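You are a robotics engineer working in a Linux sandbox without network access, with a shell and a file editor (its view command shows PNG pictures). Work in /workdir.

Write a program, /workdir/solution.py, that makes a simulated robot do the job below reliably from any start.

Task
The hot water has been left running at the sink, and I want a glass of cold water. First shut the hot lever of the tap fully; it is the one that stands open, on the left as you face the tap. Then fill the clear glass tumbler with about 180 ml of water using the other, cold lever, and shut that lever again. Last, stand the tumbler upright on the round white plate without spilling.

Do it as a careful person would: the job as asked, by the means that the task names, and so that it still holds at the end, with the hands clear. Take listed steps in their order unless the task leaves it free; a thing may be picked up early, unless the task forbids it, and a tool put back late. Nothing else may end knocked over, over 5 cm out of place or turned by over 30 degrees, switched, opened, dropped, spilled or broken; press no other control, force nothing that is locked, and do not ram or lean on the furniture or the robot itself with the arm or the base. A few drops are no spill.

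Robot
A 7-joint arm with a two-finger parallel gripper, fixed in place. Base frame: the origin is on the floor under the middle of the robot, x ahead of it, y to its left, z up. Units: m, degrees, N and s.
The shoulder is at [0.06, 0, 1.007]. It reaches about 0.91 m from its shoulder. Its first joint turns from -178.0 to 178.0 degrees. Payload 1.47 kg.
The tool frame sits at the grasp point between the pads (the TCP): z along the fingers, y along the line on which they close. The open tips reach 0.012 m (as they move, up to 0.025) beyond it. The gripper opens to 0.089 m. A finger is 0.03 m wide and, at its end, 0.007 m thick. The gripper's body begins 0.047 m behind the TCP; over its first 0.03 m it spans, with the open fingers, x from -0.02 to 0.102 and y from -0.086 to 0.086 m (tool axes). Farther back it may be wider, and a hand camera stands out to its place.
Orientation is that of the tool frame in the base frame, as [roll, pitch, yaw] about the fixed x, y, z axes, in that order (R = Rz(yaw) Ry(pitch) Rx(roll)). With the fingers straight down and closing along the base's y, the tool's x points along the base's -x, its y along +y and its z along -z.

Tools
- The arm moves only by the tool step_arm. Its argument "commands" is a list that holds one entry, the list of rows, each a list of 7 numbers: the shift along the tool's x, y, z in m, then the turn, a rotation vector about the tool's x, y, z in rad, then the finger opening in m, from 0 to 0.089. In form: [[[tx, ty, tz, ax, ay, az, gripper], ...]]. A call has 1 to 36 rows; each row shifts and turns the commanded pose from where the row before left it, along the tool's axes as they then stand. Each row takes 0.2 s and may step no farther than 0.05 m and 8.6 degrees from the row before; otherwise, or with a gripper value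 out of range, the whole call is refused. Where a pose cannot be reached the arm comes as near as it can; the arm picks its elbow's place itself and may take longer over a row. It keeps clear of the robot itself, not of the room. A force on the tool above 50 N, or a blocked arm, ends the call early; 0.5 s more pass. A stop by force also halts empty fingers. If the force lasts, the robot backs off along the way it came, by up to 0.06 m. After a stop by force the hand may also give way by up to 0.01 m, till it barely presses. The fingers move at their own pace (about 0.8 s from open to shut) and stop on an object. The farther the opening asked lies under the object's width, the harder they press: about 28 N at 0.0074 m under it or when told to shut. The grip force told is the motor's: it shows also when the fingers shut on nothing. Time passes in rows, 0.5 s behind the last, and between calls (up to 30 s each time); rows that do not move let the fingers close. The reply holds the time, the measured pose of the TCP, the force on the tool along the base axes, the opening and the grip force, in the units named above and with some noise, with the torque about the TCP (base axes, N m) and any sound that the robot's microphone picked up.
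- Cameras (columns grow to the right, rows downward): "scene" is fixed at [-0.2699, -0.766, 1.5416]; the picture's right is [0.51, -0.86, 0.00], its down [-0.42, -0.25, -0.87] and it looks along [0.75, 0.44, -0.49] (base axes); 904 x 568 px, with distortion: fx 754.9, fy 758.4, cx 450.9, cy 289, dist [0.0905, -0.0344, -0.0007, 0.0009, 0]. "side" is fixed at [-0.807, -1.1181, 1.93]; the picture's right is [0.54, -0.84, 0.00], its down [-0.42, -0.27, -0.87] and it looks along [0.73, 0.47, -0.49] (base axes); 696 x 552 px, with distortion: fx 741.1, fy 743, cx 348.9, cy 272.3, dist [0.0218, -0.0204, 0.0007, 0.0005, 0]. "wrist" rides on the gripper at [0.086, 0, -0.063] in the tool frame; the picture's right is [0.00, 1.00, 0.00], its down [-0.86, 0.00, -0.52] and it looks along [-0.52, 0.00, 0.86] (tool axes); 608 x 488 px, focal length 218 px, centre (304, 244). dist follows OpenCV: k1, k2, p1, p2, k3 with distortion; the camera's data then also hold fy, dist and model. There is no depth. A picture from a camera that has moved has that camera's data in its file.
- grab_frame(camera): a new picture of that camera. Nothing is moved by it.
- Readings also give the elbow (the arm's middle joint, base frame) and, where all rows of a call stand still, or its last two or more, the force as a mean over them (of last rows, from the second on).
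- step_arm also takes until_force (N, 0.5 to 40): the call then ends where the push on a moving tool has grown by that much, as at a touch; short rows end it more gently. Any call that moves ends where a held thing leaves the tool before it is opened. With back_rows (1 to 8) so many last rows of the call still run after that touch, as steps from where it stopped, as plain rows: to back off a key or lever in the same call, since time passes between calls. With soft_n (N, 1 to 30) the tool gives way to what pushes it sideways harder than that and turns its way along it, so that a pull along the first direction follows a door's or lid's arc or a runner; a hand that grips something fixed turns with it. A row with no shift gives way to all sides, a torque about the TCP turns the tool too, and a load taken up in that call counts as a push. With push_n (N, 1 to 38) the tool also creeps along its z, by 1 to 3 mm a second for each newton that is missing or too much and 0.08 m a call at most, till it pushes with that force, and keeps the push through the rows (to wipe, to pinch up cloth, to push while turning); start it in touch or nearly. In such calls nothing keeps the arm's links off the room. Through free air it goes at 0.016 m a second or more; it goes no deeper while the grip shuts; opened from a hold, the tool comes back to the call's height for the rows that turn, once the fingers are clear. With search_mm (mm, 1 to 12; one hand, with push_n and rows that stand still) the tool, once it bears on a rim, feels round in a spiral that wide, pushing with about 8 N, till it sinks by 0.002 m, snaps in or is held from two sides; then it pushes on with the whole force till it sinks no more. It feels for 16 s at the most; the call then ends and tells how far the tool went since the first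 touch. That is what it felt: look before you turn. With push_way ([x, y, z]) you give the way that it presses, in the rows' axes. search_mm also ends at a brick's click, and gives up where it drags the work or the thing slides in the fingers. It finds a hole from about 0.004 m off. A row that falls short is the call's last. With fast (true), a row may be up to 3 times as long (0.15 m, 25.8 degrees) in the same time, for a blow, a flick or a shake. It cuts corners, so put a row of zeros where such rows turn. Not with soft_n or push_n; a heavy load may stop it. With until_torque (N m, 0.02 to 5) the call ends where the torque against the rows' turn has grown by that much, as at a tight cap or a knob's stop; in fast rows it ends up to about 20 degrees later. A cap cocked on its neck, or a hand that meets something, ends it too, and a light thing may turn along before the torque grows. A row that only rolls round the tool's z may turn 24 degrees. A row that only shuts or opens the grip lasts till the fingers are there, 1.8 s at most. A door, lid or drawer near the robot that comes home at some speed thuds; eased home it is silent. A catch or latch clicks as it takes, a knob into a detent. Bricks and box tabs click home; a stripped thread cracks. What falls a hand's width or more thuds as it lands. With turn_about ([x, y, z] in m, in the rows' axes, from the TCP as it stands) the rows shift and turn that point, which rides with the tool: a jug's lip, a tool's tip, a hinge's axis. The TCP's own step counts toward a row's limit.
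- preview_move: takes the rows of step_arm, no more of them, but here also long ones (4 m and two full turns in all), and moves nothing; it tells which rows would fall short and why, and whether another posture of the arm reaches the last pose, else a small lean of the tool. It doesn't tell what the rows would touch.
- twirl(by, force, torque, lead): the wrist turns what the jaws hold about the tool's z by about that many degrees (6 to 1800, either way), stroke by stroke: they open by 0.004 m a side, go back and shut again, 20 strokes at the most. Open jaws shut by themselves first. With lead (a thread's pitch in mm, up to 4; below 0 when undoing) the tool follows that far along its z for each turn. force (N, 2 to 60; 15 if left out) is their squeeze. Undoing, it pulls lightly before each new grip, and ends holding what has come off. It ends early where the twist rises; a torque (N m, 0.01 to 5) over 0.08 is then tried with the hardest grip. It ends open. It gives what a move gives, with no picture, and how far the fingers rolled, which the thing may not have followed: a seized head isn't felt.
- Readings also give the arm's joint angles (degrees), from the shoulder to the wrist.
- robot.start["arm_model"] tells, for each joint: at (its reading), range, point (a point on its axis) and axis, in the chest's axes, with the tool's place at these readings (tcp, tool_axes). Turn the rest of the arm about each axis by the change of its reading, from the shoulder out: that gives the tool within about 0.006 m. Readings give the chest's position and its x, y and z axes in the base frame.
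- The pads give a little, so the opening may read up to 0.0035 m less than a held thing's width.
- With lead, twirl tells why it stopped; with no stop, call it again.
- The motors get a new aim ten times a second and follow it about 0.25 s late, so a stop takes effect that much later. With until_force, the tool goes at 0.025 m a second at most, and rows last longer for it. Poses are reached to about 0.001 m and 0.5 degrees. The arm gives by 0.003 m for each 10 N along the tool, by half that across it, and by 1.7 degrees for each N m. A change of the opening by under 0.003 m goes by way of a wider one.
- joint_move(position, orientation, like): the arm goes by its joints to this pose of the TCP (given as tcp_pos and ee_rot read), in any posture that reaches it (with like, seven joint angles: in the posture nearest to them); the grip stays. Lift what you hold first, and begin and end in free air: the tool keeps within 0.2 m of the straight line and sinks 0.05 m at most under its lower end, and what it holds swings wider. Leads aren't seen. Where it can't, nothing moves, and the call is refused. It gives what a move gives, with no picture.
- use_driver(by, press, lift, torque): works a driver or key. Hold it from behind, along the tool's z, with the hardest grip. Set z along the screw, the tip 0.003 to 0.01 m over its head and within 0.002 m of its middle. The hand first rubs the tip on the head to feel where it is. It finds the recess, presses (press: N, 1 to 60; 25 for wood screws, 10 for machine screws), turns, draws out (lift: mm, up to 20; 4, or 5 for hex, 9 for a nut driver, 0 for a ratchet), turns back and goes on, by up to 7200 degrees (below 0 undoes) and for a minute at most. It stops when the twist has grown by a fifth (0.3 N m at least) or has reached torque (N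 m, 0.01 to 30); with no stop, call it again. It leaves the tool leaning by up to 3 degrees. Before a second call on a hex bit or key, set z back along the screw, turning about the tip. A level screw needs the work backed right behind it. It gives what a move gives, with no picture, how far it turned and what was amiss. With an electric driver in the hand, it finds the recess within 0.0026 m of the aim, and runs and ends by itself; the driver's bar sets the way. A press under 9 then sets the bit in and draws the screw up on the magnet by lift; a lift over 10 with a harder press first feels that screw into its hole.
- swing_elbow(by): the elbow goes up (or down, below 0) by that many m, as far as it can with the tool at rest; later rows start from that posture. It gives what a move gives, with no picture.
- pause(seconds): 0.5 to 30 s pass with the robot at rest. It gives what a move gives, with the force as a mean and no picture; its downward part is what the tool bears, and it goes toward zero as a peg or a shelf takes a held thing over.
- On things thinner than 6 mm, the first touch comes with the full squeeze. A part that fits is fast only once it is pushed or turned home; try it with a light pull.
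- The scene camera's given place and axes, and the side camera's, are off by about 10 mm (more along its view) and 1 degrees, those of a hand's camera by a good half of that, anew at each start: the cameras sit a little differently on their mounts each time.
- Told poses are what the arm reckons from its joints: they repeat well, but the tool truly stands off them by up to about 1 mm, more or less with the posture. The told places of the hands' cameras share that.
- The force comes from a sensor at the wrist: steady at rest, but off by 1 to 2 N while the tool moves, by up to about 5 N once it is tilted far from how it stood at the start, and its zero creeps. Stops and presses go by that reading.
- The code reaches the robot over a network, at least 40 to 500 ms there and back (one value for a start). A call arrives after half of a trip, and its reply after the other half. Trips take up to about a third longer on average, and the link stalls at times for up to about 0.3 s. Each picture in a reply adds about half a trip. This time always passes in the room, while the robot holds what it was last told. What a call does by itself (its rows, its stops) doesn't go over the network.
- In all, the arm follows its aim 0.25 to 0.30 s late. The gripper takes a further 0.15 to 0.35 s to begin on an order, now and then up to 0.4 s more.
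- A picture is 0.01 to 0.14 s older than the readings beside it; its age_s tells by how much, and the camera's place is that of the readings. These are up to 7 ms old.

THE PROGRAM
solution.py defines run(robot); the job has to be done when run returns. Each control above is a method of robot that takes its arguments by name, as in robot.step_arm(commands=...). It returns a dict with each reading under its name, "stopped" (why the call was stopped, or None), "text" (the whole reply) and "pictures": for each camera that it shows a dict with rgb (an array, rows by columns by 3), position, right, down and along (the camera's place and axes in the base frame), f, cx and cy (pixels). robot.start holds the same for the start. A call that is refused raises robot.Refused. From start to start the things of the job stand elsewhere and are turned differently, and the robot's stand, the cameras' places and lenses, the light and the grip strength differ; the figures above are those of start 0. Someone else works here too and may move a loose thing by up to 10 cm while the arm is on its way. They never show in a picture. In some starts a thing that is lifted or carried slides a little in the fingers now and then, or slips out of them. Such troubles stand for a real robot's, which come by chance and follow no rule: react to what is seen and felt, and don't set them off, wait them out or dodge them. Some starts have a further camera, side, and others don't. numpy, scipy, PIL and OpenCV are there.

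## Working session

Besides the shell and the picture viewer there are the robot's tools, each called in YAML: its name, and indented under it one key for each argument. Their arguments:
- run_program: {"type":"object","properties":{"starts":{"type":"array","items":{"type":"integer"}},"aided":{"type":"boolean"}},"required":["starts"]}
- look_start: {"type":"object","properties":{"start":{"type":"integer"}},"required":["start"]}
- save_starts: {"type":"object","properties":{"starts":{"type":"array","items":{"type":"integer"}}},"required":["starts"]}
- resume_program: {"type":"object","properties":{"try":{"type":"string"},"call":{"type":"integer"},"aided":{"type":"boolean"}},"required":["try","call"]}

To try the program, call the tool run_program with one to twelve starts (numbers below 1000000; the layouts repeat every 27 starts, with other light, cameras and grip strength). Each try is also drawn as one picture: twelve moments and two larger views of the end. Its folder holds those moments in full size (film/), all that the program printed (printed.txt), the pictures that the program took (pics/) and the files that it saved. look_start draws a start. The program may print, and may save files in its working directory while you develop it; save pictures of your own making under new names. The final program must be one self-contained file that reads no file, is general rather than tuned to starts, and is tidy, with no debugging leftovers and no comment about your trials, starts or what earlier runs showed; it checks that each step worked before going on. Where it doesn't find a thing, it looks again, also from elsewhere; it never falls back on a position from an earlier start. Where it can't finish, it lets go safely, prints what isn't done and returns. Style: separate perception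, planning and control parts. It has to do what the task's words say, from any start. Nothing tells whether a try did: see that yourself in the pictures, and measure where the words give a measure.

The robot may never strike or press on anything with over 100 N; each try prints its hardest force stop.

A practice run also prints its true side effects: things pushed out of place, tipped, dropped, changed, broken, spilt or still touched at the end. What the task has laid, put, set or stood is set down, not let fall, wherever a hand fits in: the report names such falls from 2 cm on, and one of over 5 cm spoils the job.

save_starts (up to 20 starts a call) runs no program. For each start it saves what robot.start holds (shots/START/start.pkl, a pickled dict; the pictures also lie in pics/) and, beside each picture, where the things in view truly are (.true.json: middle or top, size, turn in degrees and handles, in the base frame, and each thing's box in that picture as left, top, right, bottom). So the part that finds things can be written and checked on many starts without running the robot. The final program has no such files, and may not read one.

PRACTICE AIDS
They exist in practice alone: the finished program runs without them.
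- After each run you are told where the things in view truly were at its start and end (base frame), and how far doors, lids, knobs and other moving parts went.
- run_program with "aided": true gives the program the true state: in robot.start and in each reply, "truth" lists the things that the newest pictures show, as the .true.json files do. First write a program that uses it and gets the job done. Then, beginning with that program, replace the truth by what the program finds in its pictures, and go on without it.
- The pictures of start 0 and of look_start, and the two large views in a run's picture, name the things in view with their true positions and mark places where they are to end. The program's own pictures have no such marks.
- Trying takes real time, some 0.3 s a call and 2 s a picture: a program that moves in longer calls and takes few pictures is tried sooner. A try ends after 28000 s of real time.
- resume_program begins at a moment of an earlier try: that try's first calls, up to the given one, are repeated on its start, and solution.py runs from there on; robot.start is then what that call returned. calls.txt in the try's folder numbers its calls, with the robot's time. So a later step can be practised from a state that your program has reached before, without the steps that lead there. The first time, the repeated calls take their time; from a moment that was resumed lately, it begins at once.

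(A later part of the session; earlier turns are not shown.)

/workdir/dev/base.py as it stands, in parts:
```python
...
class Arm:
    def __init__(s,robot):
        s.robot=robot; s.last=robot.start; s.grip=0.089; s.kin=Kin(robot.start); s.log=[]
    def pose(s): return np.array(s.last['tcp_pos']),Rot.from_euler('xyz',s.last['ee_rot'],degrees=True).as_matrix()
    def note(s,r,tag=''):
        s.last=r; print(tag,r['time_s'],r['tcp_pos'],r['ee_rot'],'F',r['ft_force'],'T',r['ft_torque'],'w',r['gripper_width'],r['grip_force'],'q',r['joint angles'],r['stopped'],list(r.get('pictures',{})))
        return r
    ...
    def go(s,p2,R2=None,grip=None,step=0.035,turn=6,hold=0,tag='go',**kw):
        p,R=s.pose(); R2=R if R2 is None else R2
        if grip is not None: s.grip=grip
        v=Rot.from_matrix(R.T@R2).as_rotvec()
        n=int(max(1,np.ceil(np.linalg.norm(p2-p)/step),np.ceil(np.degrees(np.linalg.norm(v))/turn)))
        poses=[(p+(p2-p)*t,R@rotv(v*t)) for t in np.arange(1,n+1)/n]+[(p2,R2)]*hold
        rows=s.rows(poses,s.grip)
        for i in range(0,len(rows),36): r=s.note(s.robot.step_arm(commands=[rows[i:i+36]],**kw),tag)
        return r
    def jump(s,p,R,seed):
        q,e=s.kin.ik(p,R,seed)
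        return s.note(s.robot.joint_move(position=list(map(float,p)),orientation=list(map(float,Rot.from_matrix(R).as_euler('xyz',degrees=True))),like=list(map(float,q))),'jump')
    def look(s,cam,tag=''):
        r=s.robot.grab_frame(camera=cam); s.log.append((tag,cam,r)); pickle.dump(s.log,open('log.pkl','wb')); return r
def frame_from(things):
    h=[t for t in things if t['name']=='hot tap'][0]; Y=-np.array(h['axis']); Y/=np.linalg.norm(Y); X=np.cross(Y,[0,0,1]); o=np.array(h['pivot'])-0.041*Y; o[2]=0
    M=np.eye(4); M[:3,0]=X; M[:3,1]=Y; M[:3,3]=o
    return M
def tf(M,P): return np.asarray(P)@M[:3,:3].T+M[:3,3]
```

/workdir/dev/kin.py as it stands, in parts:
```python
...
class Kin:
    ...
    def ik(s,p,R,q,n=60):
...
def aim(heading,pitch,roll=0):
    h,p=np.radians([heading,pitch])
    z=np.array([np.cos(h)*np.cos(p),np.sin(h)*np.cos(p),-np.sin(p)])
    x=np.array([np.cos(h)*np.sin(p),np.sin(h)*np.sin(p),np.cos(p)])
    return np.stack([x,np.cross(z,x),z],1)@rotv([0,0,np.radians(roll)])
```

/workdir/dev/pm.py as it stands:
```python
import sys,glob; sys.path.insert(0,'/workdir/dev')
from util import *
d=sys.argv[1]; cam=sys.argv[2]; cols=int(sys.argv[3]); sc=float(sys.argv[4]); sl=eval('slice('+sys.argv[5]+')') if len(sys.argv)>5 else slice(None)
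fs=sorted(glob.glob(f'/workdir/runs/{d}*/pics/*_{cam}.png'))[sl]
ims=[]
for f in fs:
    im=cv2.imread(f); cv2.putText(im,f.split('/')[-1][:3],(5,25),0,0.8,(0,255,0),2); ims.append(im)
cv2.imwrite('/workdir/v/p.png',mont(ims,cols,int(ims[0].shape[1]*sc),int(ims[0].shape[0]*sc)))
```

View /workdir/v/p.png

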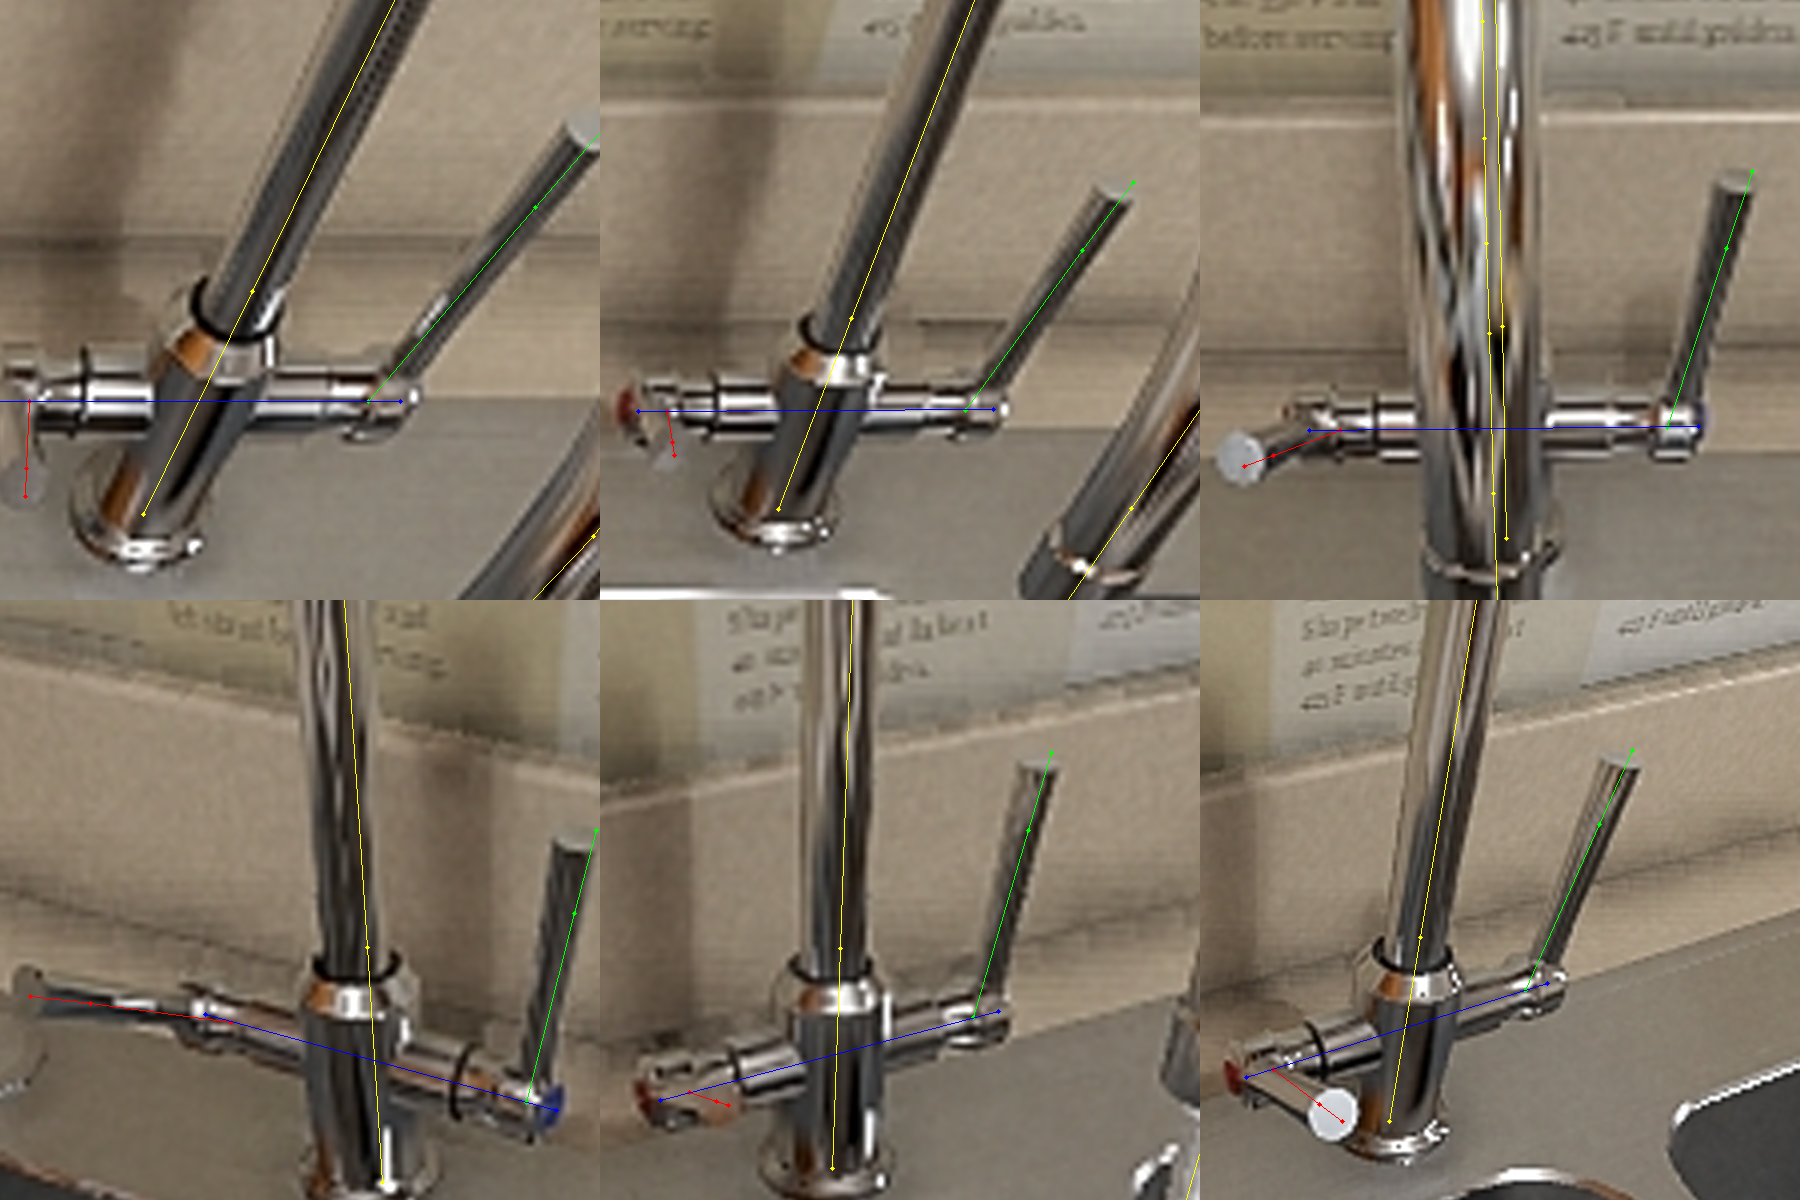

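```bash
cd /workdir; python3 - <<'E'
s=open('dev/base.py').read()
s=s.replace("'F',r['ft_force'],","'F',r.get('mean force',r['ft_force']),").replace(",list(r.get('pictures',{})))",",r.get('sound',''))")
s+='''
def rod(side,th,r):
    th=np.radians(th); return np.array([-r*np.sin(th),side*(0.072+(r-0.066)*0.12),0.966+r*np.cos(th)])
def lever_pose(M,side,th,heading=18,pitch=30,r=0.066):
    z=aim(-side*heading,pitch)[:,2]; y0=aim(-side*heading,pitch)[:,1]
    d=rod(side,th,1)-rod(side,th,0); d/=np.linalg.norm(d)
    return tf(M,rod(side,th,r)),M[:3,:3]@aim(-side*heading,pitch)
'''
open('dev/base.py','w').write(s)
E
cat > dev/e2.py <<'E'
def show(r):
    print('   truth',[(t['name'],t.get('now'),t['centre']) for t in r['truth'] if 'tap' in t['name'] or t['name']=='tumbler'])
def run(robot):
    a=Arm(robot)
    M=frame_from(robot.start['truth']); W=lambda *p: tf(M,p); A=lambda *k: M[:3,:3]@aim(*k)
    a.jump(W(-.42,.2,1.25),A(0,50),[0,-30,0,110,0,50,0])
    p,R=lever_pose(M,1,60,heading=15,pitch=40)
    a.jump(p-R[:,2]*0.12+[0,0,0],R,[10,10,0,110,0,20,0])
    a.go(p-R[:,2]*0.05,R,grip=0.04,step=0.02); a.look('wrist')
    a.go(p,R,step=0.01,until_force=8); a.look('wrist')
    a.go(p,R,grip=0.006,hold=3); show(a.look('wrist'))
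    for th in [50,40,30,20,10,4]:
        a.go(*lever_pose(M,1,th,15,40),step=0.004,hold=2,tag=f'th{th}')
    show(a.look('wrist'))
    a.go(*lever_pose(M,1,-8,15,40),step=0.002,until_force=8); print(a.last['text']); show(a.look('wrist'))
    p,R=a.pose(); a.go(p,R,grip=0.04); a.go(p-R[:,2]*0.08,R,step=0.02); a.look('wrist')
    a.go(W(-.33,.14,1.12),A(-5,35)); a.go(W(-.33,-.14,1.12),A(5,35))
    p,R=lever_pose(M,-1,0,heading=15,pitch=35)
    a.go(p-R[:,2]*0.12,R);  a.go(p-R[:,2]*0.05,R);  a.look('wrist'); a.look('scene')
    a.go(p,R,step=0.01,until_force=8)
    a.go(p,R,grip=0.006,hold=3); show(a.look('wrist'))
    for th in [5,10,15,20,25]:
        a.go(*lever_pose(M,-1,th,15,35),step=0.003,hold=2,tag=f'th{th}'); show(a.look('scene'))
    p,R=a.pose(); a.go(p,R,grip=0.04); a.go(p-R[:,2]*0.08,R,step=0.02); show(a.look('wrist'))
    a.go(W(-.35,-.14,1.12),A(5,35))
    R=A(40,15); p=W(-.347,.431,.984)
    a.jump(p-R[:,2]*0.1+[0,0,0.08],R,[30,0,0,140,0,-50,0]); a.go(p-R[:,2]*0.1,R,grip=0.089); a.look('wrist')
    a.go(p-R[:,2]*0.05,R,step=0.01); a.look('wrist')
    a.go(p-R[:,2]*0.004,R,step=0.01,until_force=5); a.look('wrist')
    a.note(robot.pause(seconds=2),'tare')
    a.go(*a.pose(),grip=0.06,hold=3); a.look('wrist')
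    p,R=a.pose(); a.go(p+[0,0,.04],R,step=0.01); show(a.look('wrist'))
    a.note(robot.pause(seconds=2),'empty')
    a.go(W(-.33,.1,1.01),A(10,15),step=0.02,turn=3); a.go(W(-.27,0,1.0),A(0,15),step=0.02,turn=3); a.look('wrist'); a.look('scene')
    for i in range(3): a.note(robot.pause(seconds=2),'empty')
    print(a.last['text'],a.last.keys())
E
cat dev/kin.py dev/base.py dev/e2.py > solution.py
```

```text
(no output)
```

run_program:
  starts: [1]
  aided: true

```text
start 1: the program ran to its end; ended at 113 s after 63 calls; force stops 0; side effects: glass is still touched; picture: runs/004_start1/film.png
truly, at the start (base frame, m): hot tap middle [0.819, 0.023, 0.977], turned to 60.0 degrees (shut 0.0, open 85.0); tumbler middle [0.49, 0.39, 0.96], turned 0.0 degrees; plate top [0.698, 0.399, 0.92], turned -140.0 degrees
truly, at the end (base frame, m): hot tap middle [0.837, 0.023, 0.987], turned to 0.0 degrees (shut 0.0, open 85.0); tumbler middle [0.571, -0.042, 0.976], turned -40.0 degrees; plate top [0.698, 0.399, 0.92], turned -140.0 degrees; twin lever tap spout middle [0.752, -0.041, 1.141], turned to -0.0 degrees (shut 0.0, open 60.0); cold tap middle [0.83, -0.105, 0.986], turned to 20.0 degrees (shut 0.0, open 85.0); left sink stopper middle [0.831, 0.146, 0.93], turned -90.0 degrees
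truly, parts that move: hot tap turns from 0 (shut) to 85 (open) degrees: 60 at the start, -0 to 60 on the way, 0 at the end; twin lever tap spout turns from 0 (shut) to 60 (open) degrees: 0 at the start, 0 to 0 on the way, -0 at the end; cold tap turns from 0 (shut) to 85 (open) degrees: 0 at the start, 0 to 20 on the way, 20 at the end; lamp switch slides from 0 (shut) to 3 (open) mm: -0 at the start, -0 to -0 on the way, -0 at the end
74.9, 41.3] F [-0.3, 0.1, 0.0] T [-0.01, -0.02, -0.04] w 0.0888 0.1 q [35.4, 8.5, 10.1, 153.3, 6.7, -56.9, -4.1] None 
go 84.0 [0.4868, 0.3879, 0.9847] [-179.6, -74.8, 39.6] F [-0.3, 0.5, 0.1] T [-0.05, 0.0, -0.09] w 0.0888 0.0 q [35.5, 16.5, 9.9, 144.3, 6.6, -55.7, -5.0] None 
tare 87.6 [0.4866, 0.3877, 0.9848] [-179.6, -74.8, 39.7] F [-0.22, 0.45, -0.12] T [-0.01, -0.03, -0.06] w 0.0888 0.1 q [35.5, 16.4, 9.9, 144.3, 6.6, -55.7, -5.0] None 
go 90.0 [0.4866, 0.3876, 0.9849] [-179.4, -74.8, 39.5] F [-0.19, 0.09, -0.14] T [0.04, -0.02, -0.04] w 0.0788 25.8 q [35.5, 16.4, 9.9, 144.4, 6.6, -55.7, -5.0] None 
go 92.6 [0.4867, 0.3882, 1.0254] [-179.6, -74.7, 39.7] F [-0.5, 0.2, -2.7] T [-0.02, -0.03, -0.07] w 0.0788 25.8 q [35.2, 8.9, 10.2, 144.6, 7.2, -48.3, -4.9] None 
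   truth [('hot tap', 0.0, [0.837, 0.023, 0.987]), ('tumbler', None, [0.49, 0.39, 1.001])]
empty 96.2 [0.4869, 0.388, 1.0253] [-179.6, -74.7, 39.7] F [0.0, 0.39, -2.67] T [-0.03, 0.0, -0.04] w 0.0788 25.1 q [35.2, 8.9, 10.2, 144.6, 7.2, -48.4, -4.9] None 
go 100.6 [0.5078, 0.059, 1.0082] [-178.9, -75.0, 9.1] F [0.2, 0.5, -3.1] T [-0.05, -0.03, -0.07] w 0.0788 25.8 q [13.6, -6.2, -10.2, 169.3, -7.3, -58.1, 1.3] None 
go 102.8 [0.5671, -0.0416, 1.0009] [-179.2, -75.1, -1.0] F [-0.2, 0.0, -2.3] T [-0.04, 0.04, -0.03] w 0.0788 26.2 q [6.3, 5.1, -17.2, 157.7, -12.7, -58.3, 5.7] None 
empty 107.0 [0.5669, -0.0411, 1.0011] [-179.2, -75.1, -0.9] F [-0.12, 0.19, -2.62] T [-0.04, -0.03, -0.04] w 0.0788 25.8 q [6.3, 5.0, -17.2, 157.7, -12.6, -58.3, 5.6] None 
empty 110.1 [0.5669, -0.0411, 1.0011] [-179.2, -75.1, -0.9] F [-0.3, 0.4, -2.7] T [-0.05, -0.03, -0.06] w 0.0788 25.5 q [6.3, 5.0, -17.2, 157.7, -12.6, -58.3, 5.6] None 
empty 113.0 [0.5669, -0.0411, 1.0011] [-179.2, -75.1, -0.9] F [-0.12, 0.35, -2.68] T [-0.03, 0.02, -0.02] w 0.0788 25.8 q [6.3, 5.0, -17.2, 157.7, -12.6, -58.3, 5.6] None 
time_s: 113.0
tcp_pos: [0.5669, -0.0411, 1.0011]
ee_rot: [-179.2, -75.1, -0.9]
ft_force: [0.0, 0.1, -2.5]
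mean force: [-0.12, 0.35, -2.68]
ft_torque: [-0.03, 0.02, -0.02]
gripper_width: 0.0788
grip_force: 25.8
joint angles: [6.3, 5.0, -17.2, 157.7, -12.6, -58.3, 5.6]
elbow: [0.1369, -0.007, 1.2951]
chest position: [0.0001, -0.0002, 1.007]
chest axes: [[1.0, 0.0, -0.0001], [0.0, 1.0, 0.0], [0.0001, 0.0, 1.0]] dict_keys(['stopped', 'text', 'time_s', 'tcp_pos', 'ee_rot', 'ft_force', 'mean force', 'ft_torque', 'gripper_width', 'grip_force', 'joint angles', 'elbow', 'chest position', 'chest axes', 'truth', 'pictures'])
```

```bash
cd /workdir; head -62 runs/004_start1/printed.txt | cut -c1-215; cat runs/004_start1/calls.txt | tail -22 | tr '\n' ';'
```

```text
jump 3.7 [0.417, 0.1592, 1.2503] [-180.0, -39.9, 0.0] F [-0.2, 0.3, 0.2] T [-0.05, -0.01, -0.03] w 0.0888 0.1 q [1.7, -41.4, 19.2, 119.5, -0.6, 62.4, 20.8] None 
jump 5.9 [0.6913, 0.0549, 1.076] [179.8, -49.8, -15.0] F [-0.5, 0.2, 0.0] T [-0.04, -0.04, -0.02] w 0.0888 0.0 q [18.8, 3.9, -12.6, 113.7, -47.5, 21.5, 60.1] None 
go 8.2 [0.7428, 0.0413, 1.0317] [179.8, -50.3, -14.5] F [0.1, 0.2, 0.4] T [-0.03, 0.04, -0.03] w 0.0396 0.0 q [16.2, 15.9, -14.1, 106.3, -47.7, 14.6, 60.9] None 
go 12.0 [0.7793, 0.0304, 0.9988] [-179.5, -50.1, -15.5] F [0.3, 0.1, -0.1] T [-0.05, 0.02, -0.04] w 0.0396 0.0 q [16.0, 25.0, -16.5, 99.7, -43.4, 11.2, 58.9] None 
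go 14.5 [0.7803, 0.0329, 0.9992] [-178.7, -49.7, -14.2] F [0.79, 1.47, 0.12] T [0.53, -0.15, 0.97] w 0.0161 25.4 q [13.3, 24.8, -13.5, 99.9, -40.9, 10.0, 54.7] None 
   truth [('hot tap', 59.3, [0.819, 0.023, 0.977]), ('tumbler', None, [0.49, 0.39, 0.96]), ('cold tap', 0.0, [0.837, -0.105, 0.987]), ('twin lever tap spout', 0.0, [0.752, -0.041, 1.141])]
th50 17.0 [0.7824, 0.0331, 1.0011] [179.6, -49.0, -14.7] F [-7.22, 4.19, -4.85] T [0.39, 0.16, 0.77] w 0.0173 25.4 q [14.6, 25.3, -14.1, 98.2, -40.8, 13.5, 55.5] None 
th40 19.4 [0.795, 0.0322, 1.0167] [-179.8, -50.0, -15.6] F [-5.44, 5.28, -5.06] T [0.56, 0.19, 0.57] w 0.0156 24.2 q [13.6, 26.4, -13.0, 94.6, -38.9, 15.0, 53.8] None 
th30 21.5 [0.8039, 0.0316, 1.024] [-179.8, -50.0, -15.5] F [-4.97, 6.4, -5.45] T [0.59, 0.13, 0.42] w 0.0139 21.2 q [12.3, 27.5, -11.4, 91.9, -36.9, 16.4, 51.3] None 
th20 23.4 [0.8136, 0.0313, 1.0298] [179.0, -50.1, -14.7] F [-8.46, 7.71, -2.94] T [0.13, 0.25, 0.01] w 0.0132 19.2 q [11.8, 29.1, -10.6, 88.5, -35.9, 18.3, 49.6] None 
th10 25.7 [0.8255, 0.0309, 1.0333] [177.9, -50.5, -14.0] F [-8.97, 8.05, -1.8] T [-0.51, 0.21, -0.18] w 0.0137 20.6 q [11.4, 31.4, -10.2, 84.6, -35.0, 19.9, 48.3] None 
th4 27.5 [0.8334, 0.0303, 1.0338] [179.9, -50.1, -14.9] F [-8.69, 7.71, 0.47] T [-0.69, 0.3, -0.23] w 0.0151 23.7 q [9.2, 32.7, -7.9, 82.5, -32.5, 20.0, 45.6] None 
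   truth [('hot tap', 8.0, [0.834, 0.023, 0.987]), ('tumbler', None, [0.49, 0.39, 0.96]), ('cold tap', 0.0, [0.837, -0.105, 0.987]), ('twin lever tap spout', 0.0, [0.752, -0.041, 1.141])]
go 30.5 [0.8452, 0.0295, 1.0338] [-179.6, -50.3, -15.2] F [-9.9, 6.2, 2.3] T [-0.49, 0.24, -0.07] w 0.0163 24.8 q [8.3, 35.2, -6.9, 78.7, -31.2, 20.7, 44.2] None 
time_s: 30.5
tcp_pos: [0.8452, 0.0295, 1.0338]
ee_rot: [-179.6, -50.3, -15.2]
ft_force: [-9.9, 6.2, 2.3]
ft_torque: [-0.49, 0.24, -0.07]
gripper_width: 0.0163
grip_force: 24.8
joint angles: [8.3, 35.2, -6.9, 78.7, -31.2, 20.7, 44.2]
elbow: [0.2698, 0.0241, 1.2161]
joints allow a turn about the tool's z of: [180.0, -230.0]
chest position: [-0.0002, 0.0, 1.007]
chest axes: [[1.0, 0.0, 0.0004], [0.0, 1.0, -0.0002], [-0.0004, 0.0002, 1.0]]
   truth [('hot tap', -0.0, [0.837, 0.023, 0.987]), ('tumbler', None, [0.49, 0.39, 0.96]), ('cold tap', 0.0, [0.837, -0.105, 0.987]), ('twin lever tap spout', 0.0, [0.752, -0.041, 1.141])]
go 33.9 [0.8451, 0.0295, 1.0338] [179.5, -50.3, -14.5] F [-0.19, 0.84, 0.27] T [-0.02, 0.02, -0.01] w 0.0396 0.1 q [8.7, 35.2, -7.4, 78.7, -31.6, 21.0, 44.3] None 
go 35.8 [0.7886, 0.0408, 1.0832] [-177.3, -50.5, -16.8] F [-0.1, 0.8, 0.6] T [-0.08, 0.04, -0.09] w 0.0396 0.0 q [10.9, 21.1, -7.7, 92.3, -33.0, 21.1, 46.6] None 
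go 39.5 [0.5074, 0.0997, 1.1205] [-180.0, -54.9, -5.4] F [-0.1, 0.0, -0.1] T [-0.03, -0.03, -0.01] w 0.0396 0.0 q [19.5, -34.6, -3.8, 145.0, -51.1, 24.8, 59.6] None 
go 42.3 [0.5077, -0.1804, 1.1196] [-179.8, -54.8, 4.9] F [0.2, 0.2, 0.4] T [-0.04, 0.05, -0.03] w 0.0396 0.1 q [38.5, -54.8, -58.0, 139.4, -43.3, 26.2, -1.3] None 
go 44.6 [0.7421, -0.1393, 1.1027] [180.0, -54.9, 14.8] F [0.0, -0.4, 0.3] T [0.0, 0.02, 0.03] w 0.0396 0.0 q [101.0, -45.5, -99.1, 98.9, -38.1, 22.6, -9.7] None 
go 46.2 [0.7979, -0.1234, 1.06] [179.9, -55.3, 15.5] F [-0.6, -0.1, 0.2] T [-0.01, -0.04, -0.01] w 0.0396 0.0 q [116.1, -50.8, -110.3, 89.1, -41.3, 19.9, -9.0] None 
go 50.5 [0.8365, -0.1129, 1.0321] [179.9, -55.2, 15.0] F [-0.4, 0.0, 0.3] T [-0.02, 0.0, 0.0] w 0.0396 0.0 q [126.0, -55.7, -116.4, 79.9, -43.0, 19.7, -8.3] None 
go 52.4 [0.8364, -0.1134, 1.0321] [-176.9, -54.5, 12.6] F [0.56, -0.5, 0.42] T [0.75, 0.32, 0.05] w 0.0161 24.8 q [125.7, -56.6, -115.0, 78.9, -41.6, 21.8, -9.2] None 
   truth [('hot tap', 0.0, [0.837, 0.023, 0.987]), ('tumbler', None, [0.49, 0.39, 0.96]), ('cold tap', 0.3, [0.837, -0.105, 0.987]), ('twin lever tap spout', 0.0, [0.752, -0.041, 1.141])]
th5 54.9 [0.8337, -0.1132, 1.0321] [-179.5, -56.1, 14.2] F [6.62, -0.44, 0.0] T [1.13, -0.08, -0.09] w 0.0168 25.3 q [125.1, -55.3, -116.4, 81.5, -43.3, 18.0, -7.5] None 
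   truth [('hot tap', 0.0, [0.837, 0.023, 0.987]), ('tumbler', None, [0.49, 0.39, 0.96]), ('cold tap', 2.3, [0.836, -0.105, 0.987]), ('twin lever tap spout', 0.0, [0.752, -0.041, 1.141])]
th10 57.6 [0.8253, -0.1133, 1.0311] [179.3, -55.0, 15.6] F [7.84, -1.01, 0.33] T [1.1, -0.08, 0.02] w 0.0168 24.2 q [123.6, -54.1, -115.9, 83.5, -43.4, 18.5, -7.6] None 
   truth [('hot tap', 0.0, [0.837, 0.023, 0.987]), ('tumbler', None, [0.49, 0.39, 0.96]), ('cold tap', 8.6, [0.834, -0.105, 0.987]), ('twin lever tap spout', 0.0, [0.752, -0.041, 1.141])]
th15 60.1 [0.8207, -0.1137, 1.0305] [179.9, -55.4, 15.1] F [8.83, -1.65, 0.71] T [1.05, -0.21, 0.05] w 0.0161 25.4 q [122.3, -53.7, -115.5, 85.2, -43.5, 17.4, -7.3] None 
   truth [('hot tap', 0.0, [0.837, 0.023, 0.987]), ('tumbler', None, [0.49, 0.39, 0.96]), ('cold tap', 11.9, [0.833, -0.105, 0.987]), ('twin lever tap spout', 0.0, [0.752, -0.041, 1.141])]
th20 62.7 [0.8133, -0.1143, 1.0292] [179.8, -54.7, 15.3] F [5.64, -2.92, 2.45] T [1.0, -0.03, 0.15] w 0.0149 24.7 q [121.0, -53.0, -114.9, 86.9, -43.4, 17.7, -7.2] None 
   truth [('hot tap', 0.0, [0.837, 0.023, 0.987]), ('tumbler', None, [0.49, 0.39, 0.96]), ('cold tap', 16.7, [0.831, -0.105, 0.986]), ('twin lever tap spout', 0.0, [0.752, -0.041, 1.141])]
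th25 65.2 [0.809, -0.1146, 1.0275] [179.1, -54.8, 15.8] F [5.06, -4.02, 4.38] T [0.86, -0.07, 0.17] w 0.0144 22.6 q [120.2, -52.2, -115.1, 88.4, -43.8, 16.8, -6.7] None 
   truth [('hot tap', 0.0, [0.837, 0.023, 0.987]), ('tumbler', None, [0.49, 0.39, 0.96]), ('cold tap', 19.9, [0.83, -0.105, 0.986]), ('twin lever tap spout', 0.0, [0.752, -0.041, 1.141])]
go 68.1 [0.8088, -0.1143, 1.0274] [179.0, -54.7, 15.8] F [-0.13, -0.37, 0.19] T [-0.01, -0.02, 0.01] w 0.04 0.0 q [120.2, -52.0, -115.3, 88.5, -43.9, 16.7, -6.5] None 
go 69.8 [0.7442, -0.1253, 1.0697] [177.2, -54.0, 17.2] F [-0.2, 0.2, -0.1] T [-0.03, -0.02, -0.02] w 0.04 0.0 q [103.4, -44.2, -103.7, 102.1, -41.3, 17.8, -6.9] None 
   truth [('hot tap', 0.0, [0.837, 0.023, 0.987]), ('tumbler', None, [0.49, 0.39, 0.96]), ('twin lever tap spout', 0.0, [0.752, -0.041, 1.141]), ('cold tap', 20.0, [0.83, -0.105, 0.986])]
go 73.2 [0.4869, -0.1826, 1.1199] [-179.8, -55.2, 4.8] F [-0.4, 0.5, -0.3] T [-0.06, -0.06, -0.05] w 0.04 0.1 q [34.2, -57.8, -55.7, 142.2, -42.0, 27.4, -3.3] None 
jump 75.7 [0.4163, 0.328, 1.0895] [179.3, -75.0, 40.4] F [0.2, 0.2, -0.6] T [0.03, -0.03, 0.01] w 0.04 0.2 q [35.9, -19.3, 10.1, 160.8, 7.9, -36.7, -1.8] None 
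go 77.8 [0.4148, 0.3281, 1.0096] [-178.5, -75.1, 38.6] F [-0.3, 0.1, 0.3] T [-0.04, 0.02, -0.03] w 0.0888 0.2 q [35.8, -1.3, 10.5, 163.1, 7.0, -57.0, -1.6] None 
go 80.7 [0.4542, 0.3587, 0.9974] [178.7, -74.9, 41.3] F [-0.3, 0.1, 0.0] T [-0.01, -0.02, -0.04] w 0.0888 0.1 q [35.4, 8.5, 10.1, 153.3, 6.7, -56.9, -4.1] None 
go 84.0 [0.4868, 0.3879, 0.9847] [-179.6, -74.8, 39.6] F [-0.3, 0.5, 0.1] T [-0.05, 0.0, -0.09] w 0.0888 0.0 q [35.5, 16.5, 9.9, 144.3, 6.6, -55.7, -5.0] None 
tare 87.6 [0.4866, 0.3877, 0.9848] [-179.6, -74.8, 39.7] F [-0.22, 0.45, -0.12] T [-0.01, -0.03, -0.06] w 0.0888 0.1 q [35.5, 16.4, 9.9, 144.3, 6.6, -55.7, -5.0] None 
go 90.0 [0.4866, 0.3876, 0.9849] [-179.4, -74.8, 39.5] F [-0.19, 0.09, -0.14] T [0.04, -0.02, -0.04] w 0.0788 25.8 q [35.5, 16.4, 9.9, 144.4, 6.6, -55.7, -5.0] None 
go 92.6 [0.4867, 0.3882, 1.0254] [-179.6, -74.7, 39.7] F [-0.5, 0.2, -2.7] T [-0.02, -0.03, -0.07] w 0.0788 25.8 q [35.2, 8.9, 10.2, 144.6, 7.2, -48.3, -4.9] None 
   truth [('hot tap', 0.0, [0.837, 0.023, 0.987]), ('tumbler', None, [0.49, 0.39, 1.001])]
empty 96.2 [0.4869, 0.388, 1.0253] [-179.6, -74.7, 39.7] F [0.0, 0.39, -2.67] T [-0.03, 0.0, -0.04] w 0.0788 25.1 q [35.2, 8.9, 10.2, 144.6, 7.2, -48.4, -4.9] None 
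go 100.6 [0.5078, 0.059, 1.0082] [-178.9, -75.0, 9.1] F [0.2, 0.5, -3.1] T [-0.05, -0.03, -0.07] w 0.0788 25.8 q [13.6, -6.2, -10.2, 169.3, -7.3, -58.1, 1.3] None 
go 102.8 [0.5671, -0.0416, 1.0009] [-179.2, -75.1, -1.0] F [-0.2, 0.0, -2.3] T [-0.04, 0.04, -0.03] w 0.0788 26.2 q [6.3, 5.1, -17.2, 157.7, -12.7, -58.3, 5.7] None 
empty 107.0 [0.5669, -0.0411, 1.0011] [-179.2, -75.1, -0.9] F [-0.12, 0.19, -2.62] T [-0.04, -0.03, -0.04] w 0.0788 25.8 q [6.3, 5.0, -17.2, 157.7, -12.6, -58.3, 5.6] None 
42 70.3 s grab_frame;43 73.2 s step_arm;44 75.7 s joint_move;45 77.8 s step_arm;46 78.3 s grab_frame;47 80.7 s step_arm;48 81.1 s grab_frame;49 84.0 s step_arm;50 84.5 s grab_frame;51 87.6 s pause;52 90.0 s step_arm;53 90.5 s grab_frame;54 92.6 s step_arm;55 93.0 s grab_frame;56 96.2 s pause;57 100.6 s step_arm;58 102.8 s step_arm;59 103.2 s grab_frame;60 103.8 s grab_frame;61 107.0 s pause;62 110.1 s pause;63 113.0 s pause;
```

View /workdir/runs/004_start1/film.png

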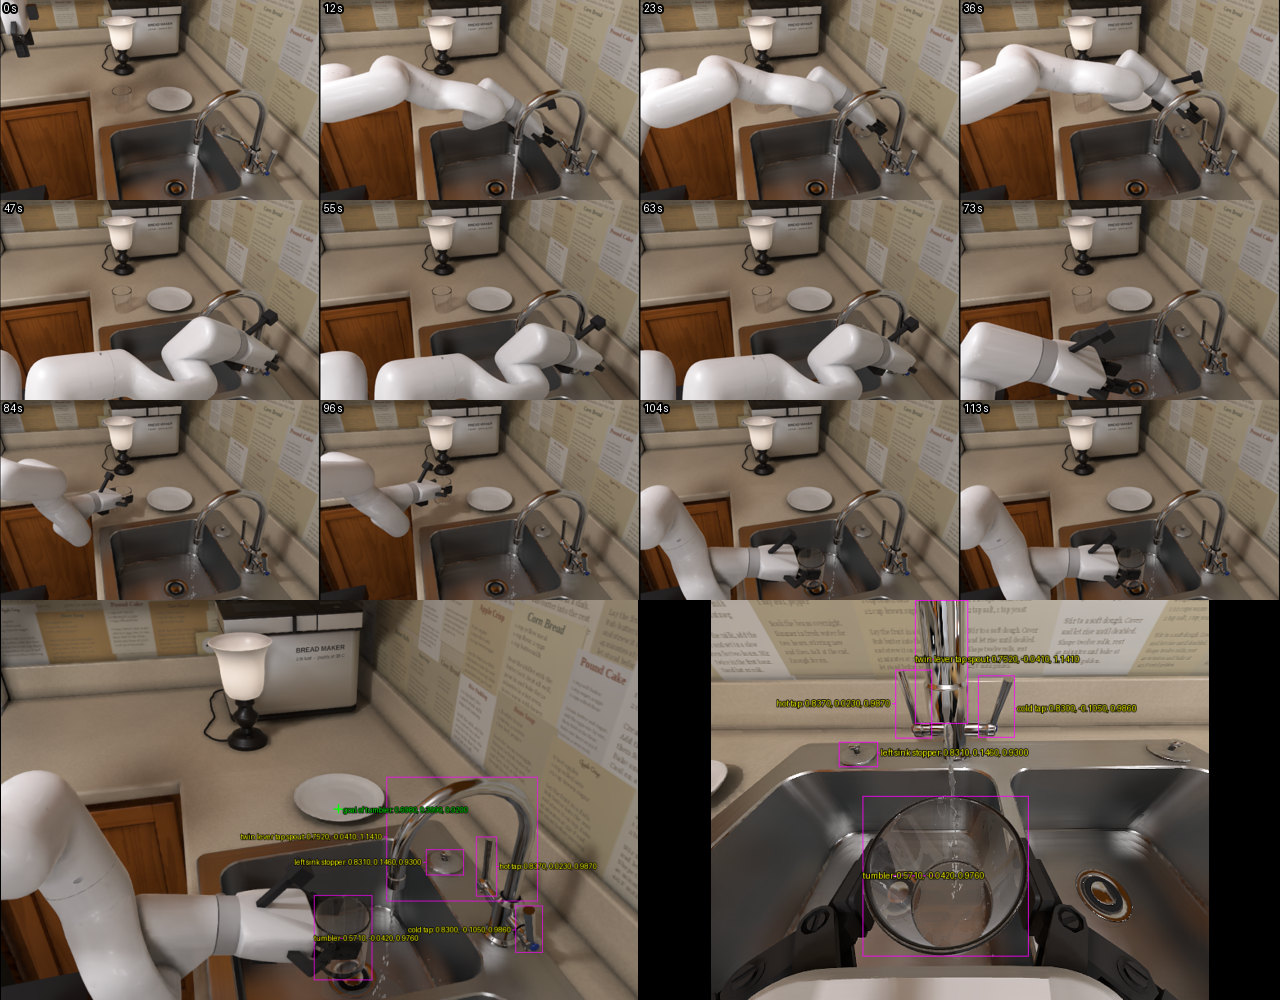

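```bash
cd /workdir; python3 - <<'E'
s=open('dev/base.py').read()
s=s.replace("s.kin=Kin(robot.start); s.log=[]","s.kin=Kin(robot.start) if 'arm_model' in robot.start else None; s.log=[]; s.cmd=s.meas()")
s=s.replace("def pose(s): return","def pose(s): return s.cmd\n    def meas(s): return")
s=s.replace("**kw),tag)\n        return r","**kw),tag)\n        s.cmd=s.meas() if r['stopped'] else (p2,R2)\n        return r")
s=s.replace("        q,e=s.kin.ik(p,R,seed)\n","        q,e=s.kin.ik(p,R,seed); s.cmd=(p,R)\n")
open('dev/base.py','w').write(s)
E
cat > dev/e3.py <<'E'
def run(robot):
    a=Arm(robot); a.grip=0.06
    p,R=a.pose(); out=[]
    def w(n,sec):
        for i in range(n):
            r=robot.pause(seconds=sec); out.append((r['time_s'],sec,*r['mean force'])); print(out[-1])
    w(12,1); w(6,4)
    for k in range(5):
        a.go(p+[0.072,0,0.005],R,step=0.025,tag='in'); w(3,1); 
        a.go(p+[0,0,0.005],R,step=0.025,tag='out'); w(2,2); r=a.look('wrist'); print([t for t in r['truth'] if t['name']=='tumbler'])
    a.look('scene'); print(a.last['text'])
    w(10,4)
E
cat dev/kin.py dev/base.py dev/e3.py > solution.py
```

```text
(no output)
```

resume_program:
  try: "004_start1"
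  call: 63
  aided: true

```text
start 1: the program ran to its end; ended at 296 s after 69 calls; force stops 0; side effects: glass is still touched; picture: runs/005_start1/film.png
truly, at the start (base frame, m): hot tap middle [0.819, 0.023, 0.977], turned to 60.0 degrees (shut 0.0, open 85.0); tumbler middle [0.49, 0.39, 0.96], turned 0.0 degrees; plate top [0.698, 0.399, 0.92], turned -140.0 degrees
truly, at the end (base frame, m): hot tap middle [0.837, 0.023, 0.987], turned to 0.0 degrees (shut 0.0, open 85.0); tumbler middle [0.571, -0.041, 0.98], turned -40.0 degrees; plate top [0.698, 0.399, 0.92], turned -140.0 degrees; twin lever tap spout middle [0.752, -0.041, 1.141], turned to -0.0 degrees (shut 0.0, open 60.0); cold tap middle [0.83, -0.105, 0.986], turned to 20.0 degrees (shut 0.0, open 85.0); left sink stopper middle [0.831, 0.146, 0.93], turned -90.0 degrees
truly, parts that move: hot tap turns from 0 (shut) to 85 (open) degrees: 60 at the start, -0 to 60 on the way, 0 at the end; twin lever tap spout turns from 0 (shut) to 60 (open) degrees: 0 at the start, 0 to 0 on the way, -0 at the end; cold tap turns from 0 (shut) to 85 (open) degrees: 0 at the start, 0 to 20 on the way, 20 at the end; lamp switch slides from 0 (shut) to 3 (open) mm: -0 at the start, -0 to -0 on the way, -0 at the end
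7, 143.4, -11.8, -52.8, 8.5] None 
(201.6, 1, -0.22, 0.14, -4.73)
(203.6, 1, -0.36, 0.12, -5.13)
(205.5, 1, -0.44, 0.05, -5.42)
out 207.1 [0.5666, -0.0409, 1.0056] [-179.2, -75.1, -0.9] F [0.0, 0.2, -5.9] T [-0.04, -0.03, -0.04] w 0.0788 26.1 q [4.9, 3.7, -15.7, 157.9, -12.5, -57.2, 5.3] None 
(210.0, 2, -0.24, 0.19, -5.87)
(213.1, 2, -0.37, 0.39, -5.69)
[{'name': 'tumbler', 'centre': [0.571, -0.041, 0.981], 'size': [0.08, 0.078, 0.092], 'yaw': -40.0, 'tilt': 0, 'foot_top_z': [0.935, 1.027]}]
in 215.3 [0.6391, -0.0412, 1.0054] [-179.2, -75.1, -0.9] F [0.3, -0.1, -5.8] T [-0.03, -0.02, 0.01] w 0.0788 25.9 q [8.5, 14.0, -18.3, 143.3, -12.5, -52.9, 9.7] None 
(217.2, 1, -0.33, 0.04, -5.65)
(219.2, 1, -0.23, 0.16, -5.69)
(221.1, 1, -0.24, 0.19, -5.7)
out 222.8 [0.5671, -0.041, 1.0049] [-179.2, -75.1, -0.9] F [0.2, 0.6, -6.4] T [-0.05, -0.05, -0.08] w 0.0788 25.9 q [8.4, 4.0, -19.2, 157.8, -12.8, -57.3, 5.7] None 
(225.7, 2, 0.02, 0.43, -5.79)
(228.7, 2, 0.16, 0.28, -5.51)
[{'name': 'tumbler', 'centre': [0.571, -0.042, 0.981], 'size': [0.08, 0.078, 0.092], 'yaw': -40.0, 'tilt': 0, 'foot_top_z': [0.935, 1.027]}]
in 231.0 [0.6392, -0.0408, 1.0057] [-179.1, -75.1, -1.0] F [-0.1, 0.0, -6.0] T [-0.03, -0.02, -0.02] w 0.0788 25.6 q [8.0, 13.9, -17.7, 143.3, -12.4, -52.8, 9.5] None 
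(232.9, 1, -0.35, 0.07, -6.06)
(234.9, 1, -0.22, 0.19, -5.99)
(236.8, 1, -0.28, 0.09, -5.97)
out 238.4 [0.5669, -0.0409, 1.0053] [-179.1, -75.1, -1.0] F [0.1, 0.0, -5.8] T [-0.03, -0.01, -0.01] w 0.0788 25.9 q [7.8, 3.9, -18.7, 157.8, -12.7, -57.2, 5.6] None 
(241.4, 2, -0.05, 0.01, -5.87)
(244.4, 2, -0.14, -0.01, -5.89)
[{'name': 'tumbler', 'centre': [0.571, -0.041, 0.98], 'size': [0.08, 0.078, 0.092], 'yaw': -40.0, 'tilt': 0, 'foot_top_z': [0.934, 1.027]}]
time_s: 238.4
tcp_pos: [0.5669, -0.0409, 1.0053]
ee_rot: [-179.1, -75.1, -1.0]
ft_force: [0.1, 0.0, -5.8]
ft_torque: [-0.03, -0.01, -0.01]
gripper_width: 0.0788
grip_force: 25.9
joint angles: [7.8, 3.9, -18.7, 157.8, -12.7, -57.2, 5.6]
elbow: [0.131, -0.007, 1.296]
joints allow a turn about the tool's z of: [170.0, -180.0]
chest position: [0.0002, -0.0002, 1.007]
chest axes: [[1.0, 0.0, -0.0001], [0.0, 1.0, 0.0], [0.0001, 0.0, 1.0]]
(250.9, 4, -0.11, 0.23, -5.87)
(255.9, 4, -0.24, 0.23, -5.81)
(260.8, 4, -0.38, 0.18, -5.92)
(265.9, 4, -0.5, 0.3, -5.81)
(270.8, 4, -0.26, 0.19, -5.84)
(275.7, 4, 0.03, 0.27, -6.02)
(280.7, 4, 0.02, 0.24, -5.97)
(285.7, 4, -0.09, 0.07, -5.86)
(290.6, 4, -0.19, -0.01, -5.69)
(295.7, 4, -0.13, -0.05, -5.55)
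```

```bash
cd /workdir; grep -v "^\[{" runs/005_start1/printed.txt | cut -c1-100 | head -46; python3 dev/pm.py 005 wrist 3 1 -5,None; ls runs/005_start1/pics | grep png | tr '\n' ' '
```

```text
(114.9, 1, -0.04, 0.15, -2.57)
(116.9, 1, -0.04, 0.17, -2.74)
(118.8, 1, -0.01, 0.21, -2.64)
(120.8, 1, -0.12, 0.17, -2.66)
(122.7, 1, -0.07, 0.24, -2.54)
(124.6, 1, -0.09, 0.27, -2.45)
(126.6, 1, -0.06, 0.19, -2.44)
(128.6, 1, -0.1, 0.25, -2.5)
(130.5, 1, -0.33, 0.37, -2.65)
(132.5, 1, -0.24, 0.31, -2.49)
(134.4, 1, -0.04, 0.4, -2.43)
(136.5, 1, -0.21, 0.39, -2.4)
(141.5, 4, -0.15, 0.36, -2.42)
(146.5, 4, -0.14, 0.24, -2.43)
(151.5, 4, -0.16, 0.24, -2.27)
(156.4, 4, -0.04, 0.08, -2.45)
(161.4, 4, -0.06, 0.15, -2.66)
(166.3, 4, -0.22, 0.04, -2.4)
in 168.0 [0.6395, -0.0406, 1.0058] [-179.1, -75.2, -1.0] F [0.7, 0.0, -2.5] T [-0.04, 0.02, -0.02] w
(169.9, 1, 0.01, 0.08, -2.91)
(171.8, 1, -0.07, 0.05, -3.28)
(173.9, 1, -0.09, 0.06, -3.55)
out 175.6 [0.5662, -0.0404, 1.0057] [-179.2, -75.1, -0.9] F [-0.2, 0.3, -3.6] T [-0.05, 0.02, -0.06]
(178.5, 2, 0.11, 0.17, -3.62)
(181.5, 2, 0.05, 0.16, -3.71)
in 183.9 [0.6384, -0.0407, 1.0056] [-179.2, -75.1, -0.9] F [0.3, 0.3, -3.5] T [-0.05, 0.04, -0.06] w
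(185.9, 1, -0.06, 0.17, -4.02)
(187.9, 1, -0.11, 0.12, -4.23)
(189.8, 1, -0.16, 0.21, -4.44)
out 191.4 [0.5667, -0.041, 1.0054] [-179.2, -75.1, -0.9] F [-0.3, 0.4, -4.9] T [-0.05, -0.04, -0.07]
(194.4, 2, -0.2, 0.45, -5.04)
(197.3, 2, -0.23, 0.31, -5.08)
in 199.6 [0.6393, -0.0401, 1.0052] [-179.2, -75.1, -0.9] F [-0.3, 0.3, -4.9] T [-0.05, -0.02, -0.05]
(201.6, 1, -0.22, 0.14, -4.73)
(203.6, 1, -0.36, 0.12, -5.13)
(205.5, 1, -0.44, 0.05, -5.42)
out 207.1 [0.5666, -0.0409, 1.0056] [-179.2, -75.1, -0.9] F [0.0, 0.2, -5.9] T [-0.04, -0.03, -0.04]
(210.0, 2, -0.24, 0.19, -5.87)
(213.1, 2, -0.37, 0.39, -5.69)
in 215.3 [0.6391, -0.0412, 1.0054] [-179.2, -75.1, -0.9] F [0.3, -0.1, -5.8] T [-0.03, -0.02, 0.01] 
(217.2, 1, -0.33, 0.04, -5.65)
(219.2, 1, -0.23, 0.16, -5.69)
(221.1, 1, -0.24, 0.19, -5.7)
out 222.8 [0.5671, -0.041, 1.0049] [-179.2, -75.1, -0.9] F [0.2, 0.6, -6.4] T [-0.05, -0.05, -0.08] 
(225.7, 2, 0.02, 0.43, -5.79)
(228.7, 2, 0.16, 0.28, -5.51)
117_wrist.png 126_wrist.png 136_wrist.png 145_wrist.png 154_wrist.png 155_scene.png 
```

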